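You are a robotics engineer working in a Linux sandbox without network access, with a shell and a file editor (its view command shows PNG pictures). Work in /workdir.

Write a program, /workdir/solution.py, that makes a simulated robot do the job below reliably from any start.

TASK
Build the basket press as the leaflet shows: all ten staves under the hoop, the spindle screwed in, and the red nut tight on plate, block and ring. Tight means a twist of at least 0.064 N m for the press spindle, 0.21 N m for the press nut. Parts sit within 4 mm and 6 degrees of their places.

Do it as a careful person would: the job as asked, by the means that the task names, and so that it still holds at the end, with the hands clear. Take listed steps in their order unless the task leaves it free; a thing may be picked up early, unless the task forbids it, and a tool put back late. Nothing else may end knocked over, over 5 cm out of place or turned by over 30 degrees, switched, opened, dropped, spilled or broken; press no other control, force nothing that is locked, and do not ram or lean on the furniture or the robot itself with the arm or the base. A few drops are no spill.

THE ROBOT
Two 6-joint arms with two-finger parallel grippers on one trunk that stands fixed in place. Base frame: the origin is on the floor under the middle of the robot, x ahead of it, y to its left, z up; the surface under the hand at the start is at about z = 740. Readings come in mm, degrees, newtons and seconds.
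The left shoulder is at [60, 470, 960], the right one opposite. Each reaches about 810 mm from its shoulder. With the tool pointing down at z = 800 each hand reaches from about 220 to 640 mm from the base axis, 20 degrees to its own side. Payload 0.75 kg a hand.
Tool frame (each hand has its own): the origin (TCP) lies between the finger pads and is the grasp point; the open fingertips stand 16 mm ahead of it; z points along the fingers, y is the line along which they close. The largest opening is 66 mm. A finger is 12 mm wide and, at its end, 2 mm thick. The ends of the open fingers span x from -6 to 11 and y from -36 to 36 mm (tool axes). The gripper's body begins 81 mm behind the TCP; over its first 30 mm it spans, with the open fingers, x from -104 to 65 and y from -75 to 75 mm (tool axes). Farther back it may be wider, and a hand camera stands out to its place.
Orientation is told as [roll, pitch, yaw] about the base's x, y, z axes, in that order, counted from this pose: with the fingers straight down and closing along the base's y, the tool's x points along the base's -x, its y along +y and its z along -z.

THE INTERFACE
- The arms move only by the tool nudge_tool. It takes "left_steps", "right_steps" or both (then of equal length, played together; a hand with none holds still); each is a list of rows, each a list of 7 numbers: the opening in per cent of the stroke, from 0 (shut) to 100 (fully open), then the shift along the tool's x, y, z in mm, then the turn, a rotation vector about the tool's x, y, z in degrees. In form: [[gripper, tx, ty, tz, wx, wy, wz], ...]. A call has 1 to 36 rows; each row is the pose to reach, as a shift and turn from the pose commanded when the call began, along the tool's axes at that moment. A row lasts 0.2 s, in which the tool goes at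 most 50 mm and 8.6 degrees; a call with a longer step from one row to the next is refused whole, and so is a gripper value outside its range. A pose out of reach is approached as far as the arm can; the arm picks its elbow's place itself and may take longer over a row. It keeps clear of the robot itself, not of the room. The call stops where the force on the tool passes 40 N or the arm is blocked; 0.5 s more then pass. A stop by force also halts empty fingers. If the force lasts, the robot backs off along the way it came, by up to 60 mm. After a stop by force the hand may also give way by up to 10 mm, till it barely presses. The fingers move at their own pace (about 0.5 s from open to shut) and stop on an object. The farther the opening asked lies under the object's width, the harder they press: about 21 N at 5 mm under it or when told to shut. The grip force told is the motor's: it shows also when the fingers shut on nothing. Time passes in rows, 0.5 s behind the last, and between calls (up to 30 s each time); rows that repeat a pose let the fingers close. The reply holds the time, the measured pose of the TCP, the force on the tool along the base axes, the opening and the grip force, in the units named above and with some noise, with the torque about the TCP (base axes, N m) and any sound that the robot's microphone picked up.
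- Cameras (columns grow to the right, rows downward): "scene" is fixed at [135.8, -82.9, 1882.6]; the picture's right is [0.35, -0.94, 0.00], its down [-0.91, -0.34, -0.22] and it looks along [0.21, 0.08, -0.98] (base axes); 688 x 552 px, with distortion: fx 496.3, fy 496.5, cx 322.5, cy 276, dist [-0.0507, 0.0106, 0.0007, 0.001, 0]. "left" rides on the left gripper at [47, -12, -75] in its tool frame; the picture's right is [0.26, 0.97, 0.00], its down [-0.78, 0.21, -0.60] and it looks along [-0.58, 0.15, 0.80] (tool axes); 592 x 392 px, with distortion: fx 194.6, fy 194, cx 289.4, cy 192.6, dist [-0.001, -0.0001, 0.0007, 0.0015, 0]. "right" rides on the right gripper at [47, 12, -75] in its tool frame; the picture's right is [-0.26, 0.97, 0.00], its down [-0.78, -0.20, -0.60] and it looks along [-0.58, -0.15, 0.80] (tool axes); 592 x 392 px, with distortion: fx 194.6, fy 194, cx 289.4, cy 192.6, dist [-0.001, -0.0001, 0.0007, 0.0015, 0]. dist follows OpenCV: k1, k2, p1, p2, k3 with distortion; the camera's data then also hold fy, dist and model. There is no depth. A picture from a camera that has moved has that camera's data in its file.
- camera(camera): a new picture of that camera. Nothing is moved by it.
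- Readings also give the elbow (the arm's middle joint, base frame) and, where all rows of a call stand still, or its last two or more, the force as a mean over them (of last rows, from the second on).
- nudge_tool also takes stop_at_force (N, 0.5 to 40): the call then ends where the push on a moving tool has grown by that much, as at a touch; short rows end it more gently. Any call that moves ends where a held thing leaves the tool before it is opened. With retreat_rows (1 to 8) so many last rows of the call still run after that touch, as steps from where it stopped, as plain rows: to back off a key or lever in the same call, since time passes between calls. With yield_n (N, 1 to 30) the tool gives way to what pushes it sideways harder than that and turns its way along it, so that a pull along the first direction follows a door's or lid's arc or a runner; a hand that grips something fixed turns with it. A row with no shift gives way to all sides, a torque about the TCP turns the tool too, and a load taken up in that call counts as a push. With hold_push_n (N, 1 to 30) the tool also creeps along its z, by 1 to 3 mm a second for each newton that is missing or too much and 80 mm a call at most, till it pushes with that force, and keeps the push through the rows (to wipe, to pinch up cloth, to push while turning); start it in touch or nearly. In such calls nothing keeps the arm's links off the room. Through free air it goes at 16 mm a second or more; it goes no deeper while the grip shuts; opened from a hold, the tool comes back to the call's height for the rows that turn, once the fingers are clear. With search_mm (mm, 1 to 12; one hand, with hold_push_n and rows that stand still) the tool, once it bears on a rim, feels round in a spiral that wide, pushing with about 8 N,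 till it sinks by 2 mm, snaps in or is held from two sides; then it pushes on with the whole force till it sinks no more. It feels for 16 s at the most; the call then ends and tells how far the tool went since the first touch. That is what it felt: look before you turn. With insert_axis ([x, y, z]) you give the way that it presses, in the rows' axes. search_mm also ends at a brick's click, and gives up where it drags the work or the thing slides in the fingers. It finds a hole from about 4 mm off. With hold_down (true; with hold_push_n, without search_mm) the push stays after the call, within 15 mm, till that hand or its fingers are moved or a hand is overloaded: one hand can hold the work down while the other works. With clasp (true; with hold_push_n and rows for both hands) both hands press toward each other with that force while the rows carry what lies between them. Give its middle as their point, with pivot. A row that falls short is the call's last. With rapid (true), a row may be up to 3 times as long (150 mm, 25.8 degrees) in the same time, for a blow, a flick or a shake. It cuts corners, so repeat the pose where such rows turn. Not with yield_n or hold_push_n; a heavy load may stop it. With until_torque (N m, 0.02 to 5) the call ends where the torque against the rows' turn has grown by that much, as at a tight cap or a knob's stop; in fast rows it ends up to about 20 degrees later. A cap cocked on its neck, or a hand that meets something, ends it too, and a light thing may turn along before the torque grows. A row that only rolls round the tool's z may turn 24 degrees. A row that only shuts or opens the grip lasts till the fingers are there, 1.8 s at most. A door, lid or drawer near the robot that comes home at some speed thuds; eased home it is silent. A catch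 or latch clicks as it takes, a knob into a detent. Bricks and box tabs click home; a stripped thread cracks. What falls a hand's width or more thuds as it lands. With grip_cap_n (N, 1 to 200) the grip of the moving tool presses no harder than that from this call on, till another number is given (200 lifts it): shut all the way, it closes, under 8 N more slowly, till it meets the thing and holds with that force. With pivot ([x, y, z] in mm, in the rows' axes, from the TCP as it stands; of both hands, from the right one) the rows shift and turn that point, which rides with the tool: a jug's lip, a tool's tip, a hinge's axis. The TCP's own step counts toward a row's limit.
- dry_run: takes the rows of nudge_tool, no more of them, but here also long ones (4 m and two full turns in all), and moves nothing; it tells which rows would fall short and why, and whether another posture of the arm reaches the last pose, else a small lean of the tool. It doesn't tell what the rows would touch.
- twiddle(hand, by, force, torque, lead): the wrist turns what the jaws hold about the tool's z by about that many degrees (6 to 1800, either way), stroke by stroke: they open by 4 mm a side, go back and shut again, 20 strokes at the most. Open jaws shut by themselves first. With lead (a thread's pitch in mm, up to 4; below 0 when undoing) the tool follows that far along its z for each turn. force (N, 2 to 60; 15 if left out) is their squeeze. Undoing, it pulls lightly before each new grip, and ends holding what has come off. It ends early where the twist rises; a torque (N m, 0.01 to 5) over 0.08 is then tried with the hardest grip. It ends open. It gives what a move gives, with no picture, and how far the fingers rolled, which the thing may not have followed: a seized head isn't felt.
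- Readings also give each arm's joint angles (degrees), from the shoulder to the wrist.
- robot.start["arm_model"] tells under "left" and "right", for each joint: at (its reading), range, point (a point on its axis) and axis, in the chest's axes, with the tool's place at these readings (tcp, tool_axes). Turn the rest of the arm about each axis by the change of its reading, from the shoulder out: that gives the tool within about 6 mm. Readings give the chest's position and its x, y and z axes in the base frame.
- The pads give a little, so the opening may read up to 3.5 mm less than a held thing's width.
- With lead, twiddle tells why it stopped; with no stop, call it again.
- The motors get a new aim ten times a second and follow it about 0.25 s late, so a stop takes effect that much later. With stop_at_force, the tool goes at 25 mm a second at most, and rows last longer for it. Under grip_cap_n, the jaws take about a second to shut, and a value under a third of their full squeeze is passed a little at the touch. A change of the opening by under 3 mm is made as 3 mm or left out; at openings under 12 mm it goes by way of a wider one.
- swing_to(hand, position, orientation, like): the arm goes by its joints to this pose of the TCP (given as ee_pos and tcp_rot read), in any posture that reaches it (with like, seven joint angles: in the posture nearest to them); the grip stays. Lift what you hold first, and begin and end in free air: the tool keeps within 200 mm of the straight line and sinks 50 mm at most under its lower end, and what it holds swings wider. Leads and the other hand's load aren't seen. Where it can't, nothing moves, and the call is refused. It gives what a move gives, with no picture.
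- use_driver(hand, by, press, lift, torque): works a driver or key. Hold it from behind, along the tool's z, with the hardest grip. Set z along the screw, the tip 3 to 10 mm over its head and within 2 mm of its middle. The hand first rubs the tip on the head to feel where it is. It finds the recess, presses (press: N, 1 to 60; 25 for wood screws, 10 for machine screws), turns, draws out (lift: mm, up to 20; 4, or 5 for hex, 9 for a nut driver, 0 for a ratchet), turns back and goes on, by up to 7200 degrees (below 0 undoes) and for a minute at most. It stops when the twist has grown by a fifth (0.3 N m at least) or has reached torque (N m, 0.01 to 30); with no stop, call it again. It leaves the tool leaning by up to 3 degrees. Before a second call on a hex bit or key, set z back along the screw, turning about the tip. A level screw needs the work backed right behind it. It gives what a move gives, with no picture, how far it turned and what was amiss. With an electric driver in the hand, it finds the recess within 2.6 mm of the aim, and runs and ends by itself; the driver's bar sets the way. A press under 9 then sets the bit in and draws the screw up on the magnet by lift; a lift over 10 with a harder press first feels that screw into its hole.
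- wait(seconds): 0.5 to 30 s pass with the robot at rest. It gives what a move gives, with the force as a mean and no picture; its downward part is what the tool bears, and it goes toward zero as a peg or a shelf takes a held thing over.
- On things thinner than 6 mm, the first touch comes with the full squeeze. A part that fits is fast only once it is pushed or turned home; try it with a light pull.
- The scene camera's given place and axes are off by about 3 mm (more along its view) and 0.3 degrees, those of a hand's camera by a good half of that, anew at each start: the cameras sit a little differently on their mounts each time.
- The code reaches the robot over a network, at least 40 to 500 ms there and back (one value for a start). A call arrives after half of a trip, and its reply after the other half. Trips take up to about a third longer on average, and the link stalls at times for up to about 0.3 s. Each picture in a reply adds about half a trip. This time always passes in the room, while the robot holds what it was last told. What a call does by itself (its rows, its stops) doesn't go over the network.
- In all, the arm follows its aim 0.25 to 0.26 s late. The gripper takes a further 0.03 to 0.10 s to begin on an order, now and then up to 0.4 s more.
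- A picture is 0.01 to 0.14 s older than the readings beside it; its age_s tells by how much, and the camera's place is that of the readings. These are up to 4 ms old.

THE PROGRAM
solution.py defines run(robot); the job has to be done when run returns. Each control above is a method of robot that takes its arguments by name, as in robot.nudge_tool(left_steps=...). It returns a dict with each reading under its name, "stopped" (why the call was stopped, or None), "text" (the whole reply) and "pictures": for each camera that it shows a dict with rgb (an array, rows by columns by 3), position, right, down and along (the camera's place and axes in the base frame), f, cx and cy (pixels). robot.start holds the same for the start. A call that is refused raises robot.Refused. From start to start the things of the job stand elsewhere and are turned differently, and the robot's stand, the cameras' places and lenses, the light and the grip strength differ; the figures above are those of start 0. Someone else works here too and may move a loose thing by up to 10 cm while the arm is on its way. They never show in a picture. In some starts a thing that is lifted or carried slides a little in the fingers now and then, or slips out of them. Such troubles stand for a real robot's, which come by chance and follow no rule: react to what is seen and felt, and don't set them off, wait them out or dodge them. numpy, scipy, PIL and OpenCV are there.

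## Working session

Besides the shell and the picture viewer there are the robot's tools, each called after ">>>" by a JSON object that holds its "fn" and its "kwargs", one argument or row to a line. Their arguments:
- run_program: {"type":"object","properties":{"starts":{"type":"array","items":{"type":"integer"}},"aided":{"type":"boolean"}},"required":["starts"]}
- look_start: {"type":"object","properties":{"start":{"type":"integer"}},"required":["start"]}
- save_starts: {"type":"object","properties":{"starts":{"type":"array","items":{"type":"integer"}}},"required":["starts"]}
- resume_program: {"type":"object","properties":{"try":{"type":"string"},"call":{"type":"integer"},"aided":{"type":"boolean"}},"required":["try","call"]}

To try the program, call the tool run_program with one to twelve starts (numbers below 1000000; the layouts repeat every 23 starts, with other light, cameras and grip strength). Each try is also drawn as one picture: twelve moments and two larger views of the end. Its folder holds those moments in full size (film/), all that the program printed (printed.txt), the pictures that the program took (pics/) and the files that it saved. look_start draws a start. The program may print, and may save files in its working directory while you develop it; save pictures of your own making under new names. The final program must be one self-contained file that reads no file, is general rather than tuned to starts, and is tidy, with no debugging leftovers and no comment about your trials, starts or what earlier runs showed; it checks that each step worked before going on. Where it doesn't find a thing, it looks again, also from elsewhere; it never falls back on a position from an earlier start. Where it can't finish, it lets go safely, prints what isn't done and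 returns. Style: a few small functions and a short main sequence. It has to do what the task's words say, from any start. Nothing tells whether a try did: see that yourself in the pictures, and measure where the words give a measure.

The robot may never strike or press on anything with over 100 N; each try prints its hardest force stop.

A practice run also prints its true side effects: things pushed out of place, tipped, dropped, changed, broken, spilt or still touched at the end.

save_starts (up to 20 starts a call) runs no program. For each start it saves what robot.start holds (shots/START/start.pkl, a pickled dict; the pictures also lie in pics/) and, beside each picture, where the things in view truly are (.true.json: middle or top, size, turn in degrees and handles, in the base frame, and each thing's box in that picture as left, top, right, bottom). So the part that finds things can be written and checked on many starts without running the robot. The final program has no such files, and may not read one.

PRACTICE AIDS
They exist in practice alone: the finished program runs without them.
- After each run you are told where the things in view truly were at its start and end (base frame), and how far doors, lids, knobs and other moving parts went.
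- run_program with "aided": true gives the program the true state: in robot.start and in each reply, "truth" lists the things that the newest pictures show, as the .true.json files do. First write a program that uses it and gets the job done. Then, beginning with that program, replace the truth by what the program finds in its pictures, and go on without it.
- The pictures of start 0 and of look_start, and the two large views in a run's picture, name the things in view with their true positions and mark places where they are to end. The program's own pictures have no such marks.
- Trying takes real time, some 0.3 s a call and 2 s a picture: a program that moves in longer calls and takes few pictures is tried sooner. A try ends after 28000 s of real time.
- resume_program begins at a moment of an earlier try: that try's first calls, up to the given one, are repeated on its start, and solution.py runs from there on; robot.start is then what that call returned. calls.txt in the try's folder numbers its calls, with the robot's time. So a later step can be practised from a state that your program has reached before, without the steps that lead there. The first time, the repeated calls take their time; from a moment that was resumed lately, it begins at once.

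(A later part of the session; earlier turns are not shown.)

```bash
cd /workdir && cat src/e_plan.py src/e_travel.py
```

```text
# ---------------------------------------------------------------- free space

ROOMY = 18.                       # the least gap kept while swinging
REST = {side: ik(side, pose(leaning(0, 0), (270, y, 1090))) for side, y in (('left', 400), ('right', -400))}


def other_at_rest(cell, arm):
    return [REST[cell.other(arm).side]]


def joint_path(stops):
    """Even steps through these joint readings, none of which takes the hand much over 30 mm."""
    reached = np.cumsum([0, *norm(np.diff(stops, axis=0) * [650, 650, 500, 260, 300, 230], axis=1) + 1e-6])
    at = np.linspace(0, reached[-1], int(reached[-1] / 30) + 2)[1:]
    return np.array([np.interp(at, reached, angles) for angles in np.transpose(stops)]).T


class Space:
    """What one arm has to keep clear of: things, fences, and the other arm as it stands or in the postures given."""

    def __init__(self, cell, arm, postures=None, without=(), loaded=True):
        self.arm, other = arm, cell.other(arm)
        solids = [(t.body, t.pose(), 0) for t in cell.things if t is not arm.held and t not in without]
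        solids += [(b, T, 0) for b, T in [STAND, *cell.fences]]
        pads = 4 if other.held else 12, 12, 12, 12        # the part in the other hand shows where its fingers are
        for q in [other.q] if postures is None else postures:
            bodies = arm_bodies(other.side, q, other.opening or other.width, other.link.pose(q))
            solids += [(*body, pad) for body, pad in zip(bodies, pads)]
        self.solids = [(b, inv(T), tf(T, b.cloud), pad) for b, T, pad in solids]
        self.centres = np.array([tf(T, b.middle) for b, T, _ in solids])
        self.radii = np.array([b.radius + pad for b, _, pad in solids])
        self.load = [(arm.held.body, arm.held.local())] if arm.held and loaded else []

    def gap(self, q, opening, gap=ROOMY):
        """The least gap at these joint readings, up to the one given."""
        tool = self.arm.link.pose(q)
        for body, T in arm_bodies(self.arm.side, q, opening, tool) + [(b, tool @ T) for b, T in self.load]:
            cloud, back = tf(T, body.cloud), inv(T)
            gap = min(gap, cloud[:, 2].min() - TABLE)
            for i in np.flatnonzero(norm(self.centres - tf(T, body.middle), axis=1) < self.radii + body.radius + gap):
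                other, to_other, points, pad = self.solids[i]
                limit = gap + pad
                gap = min(other.distance(tf(to_other, cloud), limit), body.distance(tf(back, points), limit)) - pad
        return gap

    def way_out(self, T, opening, shortest=36):
        """The straight shift that takes the hand from T into the open with most room to spare, or None."""
        q = self.arm.link.solve(T)
        if q is None:
            return None
        floor, home = min(self.gap(q, opening) - .7, 4), heading(SHOULDER[self.arm.side] - T[:3, 3])
        ways = [UP, -T[:3, 2]] + [rot(2, home + radians(a)) @ rot(1, radians(t)) @ UP
                                  for t, a in product((25, 55, 80), (0, 50, -50, 100, -100, 180))]
        best, least = None, np.inf
        for k, way in enumerate(ways):
            cost = 60. * (k > 1)
            for length in (6, 12, 24, 36, 50, 65, 80, 100, 120, 145):
                q = self.arm.link.solve(shifted(T, length * way))
                gap = -np.inf if q is None else self.gap(q, opening)
                cost += (ROOMY - gap) ** 2 + 10
                if gap < floor or cost > least:
                    break
                total = cost + 20 * (ROOMY - gap) ** 2
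                if gap > 9 and length >= shortest and total < least:
                    best, least = length * way, total
        return best

    def crowding(self, path, floor, limit):
        """What a path costs for its length and for gaps that don't grow from floor at its ends up to 40 mm."""
        cost = len(path) / 4
        for i, q in enumerate(path):
            need = min(floor + 4 * min(i, len(path) - 1 - i), 40)
            gap = self.gap(q, self.arm.width, need)
            cost += (need - gap) ** 2 / max(gap, 1)
            if gap < min(floor, 4) or cost > limit:
                return np.inf
        return cost

    def righted(self, q):
        """The readings with the wrist turned so that the load hangs upright, as far as the wrist allows."""
        T = self.arm.link.pose(q) @ pose(p=(0, 0, -HAND_LENGTH))
        axis = np.cross((T @ self.load[0][1])[:3, 2], UP)
        for share in (1, .7, .4):
            R = Rotation.from_rotvec(share * axis).as_matrix() @ T[:3, :3]
            level = self.arm.link.solve(pose(R, T[:3, 3] + HAND_LENGTH * R[:, 2]))
            if level is not None and abs(level - q).max() < 1.2:
                return level
        return q

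    def swing(self, a, b):
        """Joint readings that lead through free air from a to b, or None. An upright load is kept so."""
        upright = self.load and all((self.arm.link.pose(q) @ self.load[0][1])[2, 2] > .95 for q in (a, b))
        floor = min(self.gap(q, self.arm.width) for q in (a, b)) - 1.5
        raised, rest = np.array([0, -1., 0, 0, 0, 0]), REST[self.arm.side]
        best, least = None, np.inf
        for via, (i, j) in product(([], [rest]), sorted(product((0, .15, .35), repeat=2), key=sum)):
            path = joint_path([a, a + i * raised, *via, b + j * raised, b])
            if upright:
                path = joint_path([a, *map(self.righted, path[2:-2:3]), b])
            cost = self.crowding(path, floor, least)
            best, least = (path, cost) if cost < least else (best, least)
            if least < len(path) / 4 + 2:
                break
        return best

    def lead_out(self, q):
        """Joint readings that go straight on from q, far out into the open."""
        T = self.arm.link.pose(q)
        out = self.way_out(T, self.arm.width, 80)
        stops = [] if out is None else [self.arm.link.solve(shifted(T, share * out)) for share in (.5, 1)]
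        return [q] + [stop for stop in stops if stop is not None]

    def route(self, a, b):
        """As swing, but with straight stretches at both ends if there is no other way."""
        if (path := self.swing(a, b)) is not None:
            return path
        first, last = self.lead_out(a), self.lead_out(b)
        path = self.swing(first[-1], last[-1])
        return None if path is None else joint_path([*first, *path, *last[::-1]])


# ---------------------------------------------------------------- grips

# The slants are leans and turns of the hand that a lying part follows as the fingers close on it.
Grip = namedtuple('Grip', 'tool width spread cost slants', defaults=[[(0, 0)]])


def pinch(azimuth, tilt, low, level, y=0.):
    """Tool pose whose finger ends reach down to low and lie squarely on the part's axis at the height level."""
    slope, rise, R = np.tan(abs(tilt)) + 1e-6, level - low, leaning(azimuth, tilt)
    behind, ahead = min(rise * slope, 14), np.clip(min(rise / slope, 14 / cos(tilt) - rise * slope), 0, 14)
    forward = np.copysign(1, tilt) * np.array([cos(azimuth), sin(azimuth), 0])
    return pose(R, (0, y, low) - forward * (ahead - behind) / 2 - R @ (PAD[int(tilt >= 0)], 0, TIP))


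def family(width, spread, low, level, cost=0., azimuth=0, y=0., tilts=range(-60, 81, 10)):
    """Grips that differ in tilt; a positive tilt keeps the camera under the fingers, where it sees the part."""
    return [Grip(pinch(radians(azimuth), radians(t), low, level, y), width, spread,
                 cost + ((t - 20) / 25) ** 2 + 2 * (t < 0)) for t in tilts]


def lying(width, spread, thickness, places, roll=0, leans=(0,), yaws=(0,)):
    """Grips from above on a long part that lies on its side, at these places along it."""
    low, slants = max(thickness - 20, 3), radians(list(product(leans, yaws)))
    return [Grip(flat(0, 0, z, radians(roll)) @ pose(rot(1, -pi / 2), (thickness / 2, 0, 0))
                 @ pinch(azimuth, radians(lean) * -cos(azimuth), low, (low + thickness) / 2), width, spread,
                 k + azimuth + ((lean - 20) / 15) ** 2, slants)
            for (k, z), azimuth, lean in product(enumerate(places), (0, pi), range(0, 51, 10))]


def overturned(kind):
    """The pose of a part that stands on its head."""
    return pose(rot(0, pi), BODIES[kind].high * UP)


def from_below(kind, x, grips):
    """These grips, at x off the axis of a part that stands on its head."""
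    return [grip._replace(tool=overturned(kind) @ flat(x, 0, 0) @ grip.tool) for grip in grips]


GRIPS = {
    'stave': [g for low, level, cost in ((78, 89, 0), (86, 93, 1), (90, 95, 3))
              for g in family(10, 20, low, level, cost) + family(28, 36, low, level, cost + 1, 90)]
    + [g for azimuth in (72, 108) for g in family(29.5, 38, 82, 90, 20, azimuth, tilts=range(40, 81, 10))],
    'hoop': [g for y in (60.3, -60.3) for g in family(16, 26, 3, 15, y=y)],
    'spindle': family(13.4, 30, 118, 132, tilts=range(0, 81, 10)),
    'plate': family(41.6, 56, 62, 75) + family(41.6, 56, 73, 81, 1),
    'block': family(52, OPEN, 5, 13),
    'ring': family(36, 50, 3, 7),
    'nut': [g for a in range(-40, 41, 20) for g in family(30, 44, 5, 14, (a / 40) ** 2, a, tilts=range(-20, 71, 10))],
}
PASSING_GRIPS = family(13.4, 30, 58, 68, -6, tilts=(70, 80))      # these leave the spindle's top to the other hand
FALLEN_GRIPS = {
    'stave': lying(10, 24, 28, (88, 72, 55), leans=(0, -15, 15, -28, 28), yaws=(0, -20, 20))
    + [g for spread in (42, 35) for g in lying(28, spread, 10, (88, 72, 55), 90, yaws=(0, -20, 20))],
    'spindle': lying(13.4, 30, 13.4, (128, 100, 63)),
}
OVERTURNED_GRIPS = {
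    'hoop': from_below('hoop', 66.3, [g for a in (90, -90) for g in family(5, 16, 7, 13, 0, a, tilts=(0, 15, 30))]),
    'nut': from_below('nut', -28, family(10, 24, 4, 8.5, tilts=(-10, 0, 10))),
}


def evenly(count):
    """Angles round the circle, each at no cost."""
    return {2 * pi * i / count: 0 for i in range(count)}


def symmetries(kind):
    """The turns after which a part looks as before."""
    turns = [flat(0, 0, 0, angle) for angle in evenly(2 if kind in ('stave', 'nut') else 24)]
    return turns + [T @ pose(rot(0, pi), (0, 0, 100)) for T in turns if kind == 'stave']


# ---------------------------------------------------------------- choosing hand and grip

class Seat(namedtuple('Seat', 'parent local angles mouth drops sweep', defaults=[0])):
    """A place for a part, at local on parent or on the table, that takes it at any of the angles (at their cost).

    The part meets it from the height mouth on, may be let go at one of the heights drops,
    and, if it is to be screwed, is turned back by sweep and then on as far the other way.
    """

    def pose(self, height=0., angle=0.):
        return (self.parent.pose() if self.parent else np.eye(4)) @ self.local @ flat(0, 0, height, angle)

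    def height(self, thing):
        return (inv(self.pose()) @ thing.pose())[2, 3]

    def under(self, thing):
        """Whether the thing is down on this seat."""
        return norm((inv(self.pose()) @ thing.pose())[:3, 3] * (.6, .6, 1)) < 4.5 and thing.upright()


class Offer(Seat):
    """A place in the air where one hand holds a part out for the other."""


End = namedtuple('End', 'cost choice poses')
Plan = namedtuple('Plan', 'cost arm grip take give')
CLEAR_RAY = rot(1, radians(-13)) @ UP      # where a hand camera looks past its fingers
HOVER = 14.                       # how high over the mouth a part arrives


def strain(q):
    """How awkward a posture is: elbow or wrist nearly straight, a joint near its stop, or the forearm twisted."""
    if q is None or (q < JOINT_LOW).any() or (q > JOINT_HIGH).any():
        return np.inf
    near = np.maximum(radians(20) - np.minimum(q - JOINT_LOW, JOINT_HIGH - q), 0)
    return (near ** 3).sum() / radians(8) ** 3 + (q[3] / radians(70)) ** 2


def cramp(gap):
    return np.inf if gap < 1.2 else (max(0, 7 - gap) / 2) ** 2


def takes(things, grip):
    for thing in things:
        T = thing.pose()
        for turn, (lean, yaw) in product(symmetries(thing.kind), grip.slants[:1 if abs(T[2, 2]) > .5 else None]):
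            pads = T @ turn @ grip.tool @ PADS
            tool = pose(rot(2, yaw) @ pads[:3, :3] @ rot(0, lean), pads[:3, 3]) @ inv(PADS)
            if tool[2, 2] < .1:
                lifted = shifted(tool, (thing.depth + 8) * UP)
                yield End(25 * abs(lean) + 35 * abs(yaw), (thing, inv(T) @ tool), [tool, lifted])


def gives(seat, grip):
    T = seat.pose()
    for (angle, cost), drop in product(seat.angles.items(), seat.drops):
        swept = [(drop, angle - share * seat.sweep) for share in (-1, -.5, .5, 1) if seat.sweep]
        poses = [T @ flat(0, 0, *stage) @ grip.tool for stage in [(drop, angle), (seat.mouth + HOVER, angle), *swept]]
        yield End(cost + (drop - seat.drops[0]) / 5, (angle, drop), poses)


def rated(arm, ends):
    """The ends within reach, with their strain added, the easiest first."""
    bias = inv(arm.link.pose(REST[arm.side])) @ fk(arm.side, REST[arm.side])
    ends = [e._replace(cost=e.cost + max(strain(ik(arm.side, T @ bias)) for T in e.poses)) for e in ends]
    return sorted((e for e in ends if e.cost < np.inf), key=lambda e: e.cost)


def roomiest(space, grip, ends, limit):
    """Of rated ends the best once the gaps count too; its cost is infinite if none stays under limit."""
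    best = End(np.inf, None, [])
    for end in ends:
        if end.cost >= min(limit, best.cost):
            break
        postures = [space.arm.link.solve(T) for T in end.poses]
        if all(q is not None for q in postures):
            cost = end.cost + cramp(min(space.gap(q, grip.spread) for q in postures))
            if cost < min(limit, best.cost) and space.way_out(end.poses[0], grip.spread) is not None:
                best = end._replace(cost=cost)
    return best


def choose(cell, things, seat, grips, arms):
    """The best plan to take one of the things and put it on the seat. Either may be left out."""
    free, options = [End(0, None, [])], []
    for arm, grip in product(arms, grips):
        giving = rated(arm, gives(seat, grip)) if seat else free
        taking = giving and (rated(arm, takes(things, grip)) if things else free)
        if taking:
            options.append(Plan(grip.cost + taking[0].cost + giving[0].cost, arm, grip, taking, giving))
    best, spaces = Plan(60., None, None, None, None), {}
    for arm in arms:
        parked = other_at_rest(cell, arm)
        spaces[arm] = (Space(cell, arm, None if cell.other(arm).held else parked, loaded=False),
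                       Space(cell, arm, parked, things, loaded=False))
    for bound, arm, grip, taking, giving in sorted(options, key=lambda plan: plan.cost):
        if bound >= best.cost:
            break
        room = best.cost - grip.cost
        give = roomiest(spaces[arm][1], grip, giving, room - taking[0].cost) if seat else free[0]
        take = roomiest(spaces[arm][0], grip, taking, room - give.cost) if things else free[0]
        if take.cost + give.cost < room:
            best = Plan(grip.cost + take.cost + give.cost, arm, grip, take, give)
    return best


def viewpoints(space, target, distances, rolls=(0,)):
    """Easy postures in the open from which the arm's camera looks at the target."""
    arm = space.arm
    for turn, tilt, distance, roll in product(range(-45, 46, 15), (15, 35, 55, 70), distances, rolls):
        R = leaning(heading(target - SHOULDER[arm.side]) + radians(turn), radians(tilt), radians(roll))
        q = arm.link.solve(pose(R, target - R @ (distance * CLEAR_RAY + arm.mount[:3, 3])))
        if strain(q) < 6 and space.gap(q, OPEN, 30) > 29:
            yield q


def vantage(cell, arm, things, postures=None):
    """The posture in which the arm's camera sees most edges of the things, or None."""
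    view = cell.view(arm, cell.robot.start['pictures'][arm.side])

    def seen(q):
        view.stances[arm.link] = q, OPEN
        return sum(np.sqrt(len(view.visible(thing, view.eye(), view.occluders())[0])) for thing in things)

    return max(viewpoints(Space(cell, arm, postures), things[0].middle(), (200, 260, 340, 450)), key=seen, default=None)
# ---------------------------------------------------------------- moving through free air

def leave(cell, arm):
    """Draws the hand out into the open, unless it is there."""
    space, T = Space(cell, arm), arm.link.pose()
    if space.gap(arm.q, arm.width) < ROOMY - 5:
        out = space.way_out(T, arm.width)
        say('  leave', arm.side, out)  #dbg
        if out is None:
            arm.slide(T[:3, 3], 45 * UP)
        else:
            arm.line(shifted(T, out), 15)


def travel(cell, arm, q):
    if abs(q - arm.q).max() > .04:
        leave(cell, arm)
        path = Space(cell, arm).route(arm.q, q)
        if path is None:
            raise Trouble(f'no free way for the {arm.side} arm')
        arm.follow(path)


def park(cell, arm):
    travel(cell, arm, REST[arm.side])
    if not arm.held and arm.opening < OPEN:
        arm.grip(OPEN)


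def approach(cell, arm, T, shortest):
    """Swings the hand to where a straight move leads to T. Returns the direction back from there."""
    space = Space(cell, arm)
    out = space.way_out(T, arm.width, shortest)
    out = space.way_out(T, arm.width) if out is None else out
    say('  approach', arm.side, out)  #dbg
    if out is None:
        raise Trouble(f'no room for the {arm.side} hand')
    travel(cell, arm, arm.link.solve(shifted(T, out)))
    return unit(out)


def post(cell, arm, things, postures=None):
    """Sends a free hand to where it can watch the things, clear of the other arm's postures. Returns it in a list."""
    q = None if arm.held else vantage(cell, arm, things, postures)
    if q is None or Space(cell, arm).route(arm.q, q) is None:
        return []
    travel(cell, arm, q)
    return [arm]


def inspect(cell, things):
    """A close picture of the things, in a list, from the nearest free hand that can get one."""
    for arm in cell.arms:
        park(cell, arm)
    for arm in sorted(cell.arms, key=lambda arm: norm(things[0].pose()[:3, 3] - SHOULDER[arm.side])):
        if post(cell, arm, things):
            return [cell.view(arm)]
    return []
```

```bash
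cd /workdir && cat src/f_fallen.py src/g_handle.py
```

```text
# ---------------------------------------------------------------- finding a long part that has fallen

SCATTER = 230.                    # how far from the hand a part may come to rest


def edge_field(image):
    """The edges of an image as doubled directions: complex numbers of a size up to 1."""
    image = np.log(image.clip(0) + 12)
    slope = cv2.Sobel(image, -1, 1, 0) - 1j * cv2.Sobel(image, -1, 0, 1)
    return ((slope ** 2).sum(2) / ((abs(slope) ** 2).sum(2) + .25)).astype(np.complex64)


class Clue:
    """The sharp edges in a picture that neither the known things nor the leaflet's drawings account for."""

    def __init__(self, view, things, leaflet):
        self.view, self.eye, screens = view, view.eye(), view.occluders()
        if view.fit(things, commit=False):
            self.eye = view.last.eye
        field, known = edge_field(view.image + 40), np.zeros((*view.image.shape[:2], 2), np.float32)
        field = gaussian_filter(field, .6) - gaussian_filter(field, 2.5)
        for a, middle, b in np.vstack([view.visible(thing, self.eye, screens)[1] for thing in things]):
            way = -2 * heading((b - a)[::-1])
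            cv2.line(known, *np.rint([2 * a - middle, 2 * b - middle]).astype(int), (cos(way), sin(way)), 2)
        alike = (field * (known @ [1, 1j])).real.clip(0) / (abs(field) + 1e-6)
        field *= (1 - alike ** 2) / (gaussian_filter(abs(field), 5) + .06)
        rays = view.rays(np.argwhere(np.ones(field.shape))[:, ::-1].astype(float))
        back = inv(leaflet.pose()) @ self.eye
        field[leaflet.body.solids[0].hides(back[:3, 3], tf(back, 2000 * rays), 4).reshape(field.shape)] = 0
        self.field = np.pad(field[1:-1, 1:-1], 1)

    def support(self, points, directions):
        """How well it shows edges that pass these points in these directions; a mean over each row."""
        uv = self.view.project(points, self.eye)
        way = np.angle((self.view.project(points + directions, self.eye) - uv) @ [1j, 1])
        column, row = np.moveaxis(np.rint(uv).clip(0, np.array(self.field.shape[::-1]) - 1).astype(int), -1, 0)
        return (self.field[row, column] * np.exp(-2j * way)).real.clip(-1, 1).mean(-1)

    def lines(self, length, near):
        """For each straight edge in the picture, the places in space (pairs of ends) where it may lie."""
        heights = TABLE + np.array([h for h in product(np.arange(2, 175, 3.5), repeat=2) if min(h) < 80])
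        for segment in cv2.createLineSegmentDetector(quant=1).detect(self.view.image[..., 1].astype(np.uint8))[0]:
            rays = self.view.rays(segment.reshape(2, 2)) @ self.eye[:3, :3].T
            ends = self.eye[:3, 3] + rays * ((heights - self.eye[2, 3]) / np.minimum(rays[:, 2], -.01))[..., None]
            span, away = norm(ends[:, 1] - ends[:, 0], axis=1), norm((ends.mean(1) - near)[:, :2], axis=1)
            ends = ends[(span > .3 * length) & (span < 1.1 * length) & (away < SCATTER)]
            if len(ends) and norm(segment[0, :2] - segment[0, 2:]) > 12 and line_support([self], ends[:1]) > .2:
                yield ends


def line_support(clues, ends):
    points = np.linspace(ends[:, 0], ends[:, 1], 11, axis=1)[:, 1:-1]
    return sum(clue.support(points, .01 * np.diff(ends, axis=1)) for clue in clues)


def rested(T, body):
    """The pose of a body's middle, set square and down on the table where it nearly is so."""
    up = T[2, :3] * (abs(T[2, :3]) > (.2, .2, .07))
    T = T @ twist(np.r_[0, 0, 0, np.cross(unit(up), T[2, :3])])
    floating = tf(T, body.cloud - body.middle)[:, 2].min() - TABLE
    return shifted(T, -floating * (floating < 4) * UP)


def likeliest(clues, size, turns, middles, count):
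    """Of these poses of a bar of that size, the few whose edges show best and that can be at rest, with their merit."""
    sides = list(product((-.5, .5), (-.5, .5), np.linspace(-.44, .44, 7)))
    ends = list(product((-.25, .25), (-.5, .5), (-.48, .48)))
    axes, directions = turns.as_matrix().swapaxes(1, 2), np.array([UP] * len(sides) + [(1, 0, 0)] * len(ends))
    points = (np.array(sides + ends) * size) @ axes + middles[:, None]
    up, floating = axes[..., 2], points[..., 2].min(1) - TABLE
    unrest = .4 * abs(up[:, 0] * up[:, 1]) + .4 * np.minimum(abs(up[:, 2]), .1)
    unrest += .01 * np.minimum(abs(floating), 4 - floating.clip(None, 0))
    merit = np.mean([clue.support(points, directions @ axes) for clue in clues], axis=0) - unrest
    order = np.argsort(-merit)[:count]
    return merit[order], turns[order], middles[order]


def rough_places(clues, size, near):
    """For each of the best straight edges in the pictures, the likeliest pose of a bar that has it for an edge."""
    corners, lines = np.tile(np.multiply([(-.5, -.5, 0)] * 2 + [(-.5, .5, 0)] * 2, size), (24, 1)), []
    for ends in (ends for clue in clues for ends in clue.lines(size[2], near)):
        merit = line_support(clues, ends) * norm(ends[:, 1] - ends[:, 0], axis=1) ** .5
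        lines += [(merit[i], ends[i]) for i in np.argsort(-merit)[:2]]
    for _, (a, b) in sorted(lines, key=lambda line: -line[0])[:200]:
        way = unit(b - a)
        rolls = Rotation.from_euler('zyz', [(r, np.arccos(way[2]), heading(way)) for r in evenly(24) for _ in range(4)])
        middles = np.tile([a + way * size[2] / 2, b - way * size[2] / 2], (48, 1))
        yield likeliest(clues, size, rolls, middles + rolls.apply(corners), 1)


def toppled(cell, thing, views):
    """Poses of its middle in which a long part that is lost may lie, lean or stand, the likeliest first."""
    others, size = [t for t in cell.landmarks() if t is not thing], thing.body.high - thing.body.low
    clues, rng, tried = [Clue(view, others, cell.the('leaflet')) for view in views], np.random.default_rng(0), []
    solids = [(t.body, t.pose()) for t in others] + cell.fences
    for merit, turns, middles in sorted(rough_places(clues, size, thing.lost_at), key=lambda place: -place[0][0]):
        T = pose(turns[0].as_matrix(), middles[0]) @ pose(p=-thing.body.middle)
        if len(tried) < 40 and all(body.distance(tf(inv(at) @ T, thing.body.cloud), 1) > -6 for body, at in solids):
            for spread in (2, 1.5, 1, .7, .5):
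                i = rng.integers(len(turns), size=150)
                shift, turn = np.hsplit(spread * rng.normal(size=(150, 6)) * (1, 1, 3, .02, .02, .12), 2)
                turns, middles = turns[i] * Rotation.from_rotvec(turn), middles[i] + turns[i].apply(shift)
                merit, turns, middles = likeliest(clues, size, turns, middles, 5)
            tried.append((merit[0], pose(turns[0].as_matrix(), middles[0])))
    tried.sort(key=lambda trial: -trial[0])
    for i, (merit, T) in enumerate(tried):
        if all(norm(T[:3, 3] - better[:3, 3]) > 6 for _, better in tried[:i]):
            thing.merit = merit  #dbg
            yield rested(T, thing.body)


def tell_ends(views, spindle):
    """Of the two ways round that the spindle may lie, takes that in which the stub at its foot shows best."""
    eyes = [(view, view.last.eye) for view in views if view.fit([spindle], commit=False)]

    def sharpness(rest):
        spindle.rest, total = rest, 0
        for view, eye in eyes:
            middles, uv = view.visible(spindle, eye, view.occluders())
            stub = uv[tf(inv(spindle.pose()), middles)[:, 2] < 9.5]
            if len(stub):
                step = view.contrast(stub, normals(stub), 1)[1][:, 1:-1].max(1)
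                total += np.mean(step / (step + 4))
        return total

    spindle.rest = max([spindle.rest, spindle.rest @ pose(rot(0, pi), 2 * spindle.body.middle)], key=sharpness)
# ---------------------------------------------------------------- picking and placing

RIM = circle_points(12, 0, 6)
OFFER = Offer(None, flat(380, 0, 840), {radians(a): 0 for a in (-90, -75, 75, 90)}, 0, (0,))
SIDEWAYS = [Offer(None, pose(rot(0, a), (360, 0, 920)), {pi / 2: 0, -pi / 2: 0}, 0, (0,)) for a in (pi / 2, -pi / 2)]
OFFSETS = np.array([(0, 0), (0, 0), (1.5, 0), (-.8, 1.3), (-.8, -1.3)])


def shows(views, things):
    """How many pieces of the things' edges lie in these pictures."""
    return sum(len(view.edgelets(things)[0]) for view in views) if things else 0


def sight(cell, eyes, anchor, without=None):
    """New pictures, fitted to the anchor and its parts, and to all else if little of that shows.

    Returns them and the share of the edges found.
    """
    views, loose = [cell.view(eye) for eye in eyes], [eye.link for eye in eyes]
    kit = [t for t in cell.kit(anchor) if t is not without] if anchor else []
    others, count = [t for t in cell.landmarks() if t not in kit and t is not without], shows(views, kit)
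    if count < 60 + 40 * (kit[:1] != [cell.the('base')]) and shows(views, others) > 30:
        refit(views, others, loose)
    if not kit or anchor.kind == 'base' and count < 25:
        return views, 1
    return views, refit(views, kit, loose + [anchor] * (anchor.kind != 'base'))


def watch(cell, arm, eyes, anchor=None):
    """Finds out anew how the held part lies in the fingers and over the anchor."""
    thing, (views, share) = arm.held, sight(cell, eyes, anchor)
    if share < SEEN:
        raise Trouble(f'the place for the {thing.kind} is not where it was')
    shiny = thing.kind == 'spindle'               # the near camera cannot tell the distance of shiny steel
    first, second = (views[1:], []) if shiny else (views[:1], views[1:])
    thing.loosen(.3 * shiny)
    if first and refit(first, [thing], [thing]) < SEEN and shows(first, [thing]) >= 25 * shiny:
        hanging = inv(thing.pivot) @ thing.local()
        swings = [thing.pivot @ pose(rot(1, radians(a))) @ hanging for a in (0, 20, -20, 40, -40)]
        if guess(first, thing, [(T, np.multiply(IN_HAND, 7), arm.link, thing.pivot) for T in swings]) < SEEN - .1:
            raise Trouble(f'the {thing.kind} has shifted in the fingers')
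    if second:
        thing.loosen(1)
        refit(second, [thing], [])


def turned(A, B):
    return norm(rotvec(A[:3, :3].T @ B[:3, :3]))


def reach_for(cell, arm, thing, tool, opening):
    """Sets the open fingers at the pose tool in the thing's frame, looking on the way that it is still there."""
    if not cell.other(arm).held:
        park(cell, cell.other(arm))
    leave(cell, arm)
    arm.grip(opening)
    back, space = approach(cell, arm, thing.pose() @ tool, 45), Space(cell, arm)
    postures = {length: arm.link.solve(shifted(thing.pose() @ tool, length * back)) for length in range(8, 45, 4)}
    back *= next((length for length, q in postures.items() if q is not None and space.gap(q, opening) > 6.5), 45)
    for look in range(3):
        if sight(cell, [arm], thing.parent if isinstance(thing.parent, Thing) else thing)[1] < SEEN:
            raise Trouble(f'the {thing.kind} is not where it was')
        if not look or turned(arm.link.pose(), thing.pose() @ tool) > radians(2.5) and look < 2:
            arm.line(shifted(thing.pose() @ tool, back))
        else:
            break
    for share in (1, .5, 0):
        arm.settle(np.zeros(3), (thing.pose() @ tool)[:3, 3] + share * back, 1.3 if share else .8)


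def close_on(arm, grip, name):
    arm.grip(0)
    if abs(arm.width - grip.width + 1) > 3.5:
        raise Trouble(f'the fingers missed the {name}')


def pick(cell, arm, grip, thing, tool):
    """Takes the thing from where it stands, or from the other hand, with the tool at that pose in its frame."""
    other, support, doubt = cell.other(arm), thing.parent, 1 if thing.upright() else 3
    reach_for(cell, arm, thing, tool, grip.spread)
    miss = inv(arm.link.pose()) @ thing.pose() @ tool
    close_on(arm, grip, thing.kind)
    say('  gripped', arm.width, 'miss', miss[:3, 3], np.degrees(rotvec(miss[:3, :3])))  #dbg
    squared = twist([miss[0, 3], 0, miss[2, 3], 0, rotvec(miss[:3, :3])[1], 0])
    thing.put(squared @ inv(grip.tool), np.multiply(IN_HAND, doubt), arm.link, PADS)
    arm.held, thing.grip = thing, grip
    if other.held:
        other.held = None
        other.grip(grip.spread + 10)
        park(cell, other)
    elif support and support.kind != 'base':
        support.loosen(.3)
    arm.settle(np.zeros(3), arm.link.pose()[:3, 3] + (thing.depth + 10) * UP, 3)
    thing.depth = 0
    leave(cell, arm)
    refit([cell.view(arm)], [thing], [thing])
    say('  in hand', err(thing.local() @ grip.tool, np.eye(4)), truth(cell, thing))  #dbg


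def align(cell, arm, seat, angle, offset, eyes):
    """Brings the held part square over the seat, its foot a little above the mouth."""
    thing = arm.held
    swivels = thing.kind == 'spindle'             # a touch at its foot turns it in the fingers
    for look in range(5):
        if not look or turned(thing.pose(), seat.pose(0, angle)) > radians(2) and look < 3:
            arm.line(seat.pose(seat.mouth + 7 + 6 * swivels, angle) @ inv(thing.local()))
        watch(cell, arm, eyes, seat.parent)
        if swivels and seat.sweep and turned(thing.local(), inv(thing.grip.tool)) > radians(8):
            raise Trouble('the spindle has turned in the fingers')
        goal = tf(seat.pose(seat.mouth + 5), (*offset, 0))
        miss = norm((goal - thing.pose()[:3, 3]) * [1, 1, .3])
        say('  align', err(thing.pose(), seat.pose(seat.mouth + 5, angle)), truth(cell, thing))  #dbg
        arm.settle(thing.local()[:3, 3], goal)
        if miss < 2.5 and (look > 1 or turned(thing.pose(), seat.pose(0, angle)) < radians(2)):
            return


def descend(arm, goal, mouth):
    """Lowers the held part's foot to the goal, or till it bears on something. Returns the way asked for in vain."""
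    foot, owed, sunk = arm.held.local()[:3, 3], 0., 0.
    at = tf(arm.link.pose(), foot)
    while owed < (9 if sunk < 2 else 20) and at[2] > goal[2] + .5 and arm.force[2] < 20:
        across = (goal - at)[:2] * (at[2] > mouth + 1 + min(owed, 2))
        step = min(at[2] - goal[2] + 1, 1 if norm(across) > 1.2 else 5 if at[2] > mouth - 12 else 12)
        arm.slide(at, np.r_[across, -step])
        before, at = at, tf(arm.link.pose(), foot)
        sunk = before[2] - at[2]
        owed = max(owed * (sunk < max(.6 * step, 2)) + step - sunk, 0)
        say('  down', at - goal, '%.1f' % owed, arm.force)  #dbg
    return owed


def wiggle(arm, seat, angle, drop):
    """Rocks a part that sticks on its way in. Returns the way asked for in vain, downward."""
    thing, height = arm.held, seat.height(arm.held)
    aim = max(height - 10, drop - 2)
    poses = [seat.pose(aim, angle + radians(a)) for a in (0, 1.5, 3, 1, -1, -3, -1, 1, 2, 0, 0)]
    if thing.kind == 'hoop' and height > seat.mouth - 4:      # circling catches the staves that lean outward
        poses = [shifted(poses[0], by) for by in circle_points(4, 0, 16)] + poses[-2:]
    arm.trace([T @ inv(thing.local()) for T in poses])
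    say('  wiggled', err(arm.held.pose(), seat.pose(0, angle)), arm.force, truth(arm.cell, thing))  #dbg
    return max(seat.height(thing) - aim, 0)


def push_in(cell, arm, seat, angle, drop, offset, eyes):
    """Works the held part down for as long as it goes. Returns whether it is far enough in to be let go."""
    thing = arm.held
    for _ in range(8):
        owed = descend(arm, tf(seat.pose(drop), (*offset, -2 * (drop == 0))), seat.pose(seat.mouth)[2, 3])
        height = seat.height(thing)
        if height > drop + 4:
            owed = wiggle(arm, seat, angle, drop)
        if not drop + 4 < seat.height(thing) < height - 5:
            break
    arm.link.loosen(3)
    watch(cell, arm, eyes, seat.parent)
    height = seat.height(thing)
    say('  height %.1f owed %.1f' % (height, owed), truth(cell, thing))  #dbg
    arm.shift(.7 * owed * UP)
    return height < max(drop + 3.5, min(seat.mouth - (5.5 if any(offset) else 8), drop + 25))


def start_thread(cell, arm, seat, angle, drop, offset, eyes):
    """Turns the held part into its thread. Returns whether it then holds against a pull."""
    hand = inv(arm.held.local())
    with suppress(Trouble):                       # a thread may take with a jolt that stops the arm
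        descend(arm, tf(seat.pose(drop), (*offset, -2)), seat.pose(seat.mouth)[2, 3])
    arm.trace([seat.pose(-5, angle + seat.sweep * share / 4) @ hand for share in (1, 2, 3, *range(4, -5, -1))])
    at, asked = arm.link.pose()[:3, 3], 0
    for pull in (22, 12):
        arm.slide(at, pull * UP)
        asked, risen = asked + pull, arm.link.pose()[2, 3] - at[2]
        say('  pulled', arm.link.pose()[:3, 3] - at, arm.force, truth(arm.cell, arm.held))  #dbg
        if risen > 12:
            break
        if arm.force[2] < -7:
            arm.shift(.7 * (risen - asked) * UP)
            return True
    return False


def lower(cell, arm, seat, angle, drop, eyes):
    """Lets the held part down into the seat, trying beside the first place if it won't go in."""
    thing = arm.held
    for offset in OFFSETS * (2 if thing.kind == 'hoop' else 1):
        align(cell, arm, seat, angle, offset, eyes)
        if (start_thread if seat.sweep else push_in)(cell, arm, seat, angle, drop, offset, eyes):
            return
        arm.slide(thing.pose()[:3, 3], max(seat.mouth + 7 - seat.height(thing), 0) * UP)
        thing.loosen(1)
    raise Trouble(f'the {thing.kind} does not go into its place')


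def confirm(cell, thing, seat, angle, eyes):
    """Makes sure in new pictures that the thing is down on the seat."""
    there, play = seat.local @ flat(0, 0, 0, angle), IN_SEAT[thing.kind] if seat.parent else ON_TABLE
    sigma = np.add(play, (0, 0, 0, 1.5 * (thing.kind == 'stave'), 0, 10 * (thing.kind == 'nut')))
    thing.put(there, sigma, seat.parent)
    views = sight(cell, eyes, seat.parent, thing)[0]
    share = guess(views, thing, [(there, sigma + (0, 0, z, 0, 0, 0), seat.parent) for z in (0, 6)], 1)
    share = share if share > SEEN else refit(views, [thing], [thing])
    say('  placed', err(thing.pose(), seat.pose(0, angle)), truth(cell, thing))  #dbg
    if share < SEEN or not seat.under(thing):
        raise Trouble(f'the {thing.kind} is not in its place')
    thing.put(shifted(thing.local(), (there - thing.local())[2, 3] * UP), play, seat.parent)


def best_end(cell, arm, seat, tool=None):
    """The best way to bring the held part to the seat, as it lies in the fingers now or with the tool as given."""
    grip = arm.held.grip._replace(tool=inv(arm.held.local()) if tool is None else tool)
    return roomiest(Space(cell, arm, loaded=False), grip, rated(arm, gives(seat, grip)), np.inf)


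def show(cell, arm):
    """Holds the part out in the open for the other hand's camera, which sees how it leans."""
    end = best_end(cell, arm, OFFER._replace(angles=evenly(24)))
    if end.poses:
        travel(cell, arm, arm.link.solve(end.poses[0]))
        arm.held.loosen(2)
        watch(cell, arm, [arm] + post(cell, cell.other(arm), [arm.held]))
        say('  shown', err(arm.held.local() @ arm.held.grip.tool, np.eye(4)), truth(cell, arm.held))  #dbg
        park(cell, cell.other(arm))


def place(cell, arm, seat, planned=None):
    """Puts the held part on the seat, lets go, and checks that it stands there."""
    thing, other, eyes = arm.held, cell.other(arm), [arm]
    planned = best_end(cell, arm, seat).choice or planned
    if planned is None:
        raise Trouble(f'no room to put the {thing.kind} down')
    angle, drop = planned

    def tool(height, turn=0.):
        return seat.pose(height, angle - turn) @ inv(thing.local())

    approach(cell, arm, tool(seat.mouth + HOVER), 12)
    views = sight(cell, eyes, seat.parent)[0]
    if refit(views, [thing], [thing] * (thing.kind != 'spindle')) < SEEN - .1 and thing.kind == 'spindle':
        raise Trouble('the spindle has shifted in the fingers')
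    if thing.kind != 'stave' or not views[0].in_sight(tf(seat.pose(seat.mouth), RIM), views[0].eye(), []).all():
        arm.line(tool(seat.mouth + HOVER))
        stages = (drop, 0), (drop, -seat.sweep), (drop, seat.sweep), (drop + 50, seat.sweep)
        postures = [arm.link.solve(tool(*stage)) for stage in stages]
        eyes += post(cell, other, [thing, seat.parent or thing], [arm.q] + [q for q in postures if q is not None])
    lower(cell, arm, seat, angle, drop, eyes)
    if thing.kind == 'hoop':
        arm.settle(thing.local()[:3, 3], seat.pose(seat.height(thing))[:3, 3])
    arm.grip(thing.grip.spread)
    arm.held, thing.depth = None, seat.mouth
    thing.put(seat.local @ flat(0, 0, 0, angle - seat.sweep), IN_SEAT[thing.kind], seat.parent)
    leave(cell, arm)
    for neighbour in cell.fitted:
        neighbour.loosen(1 if thing.kind == 'hoop' else .3)
    confirm(cell, thing, seat, angle - seat.sweep, eyes)
```

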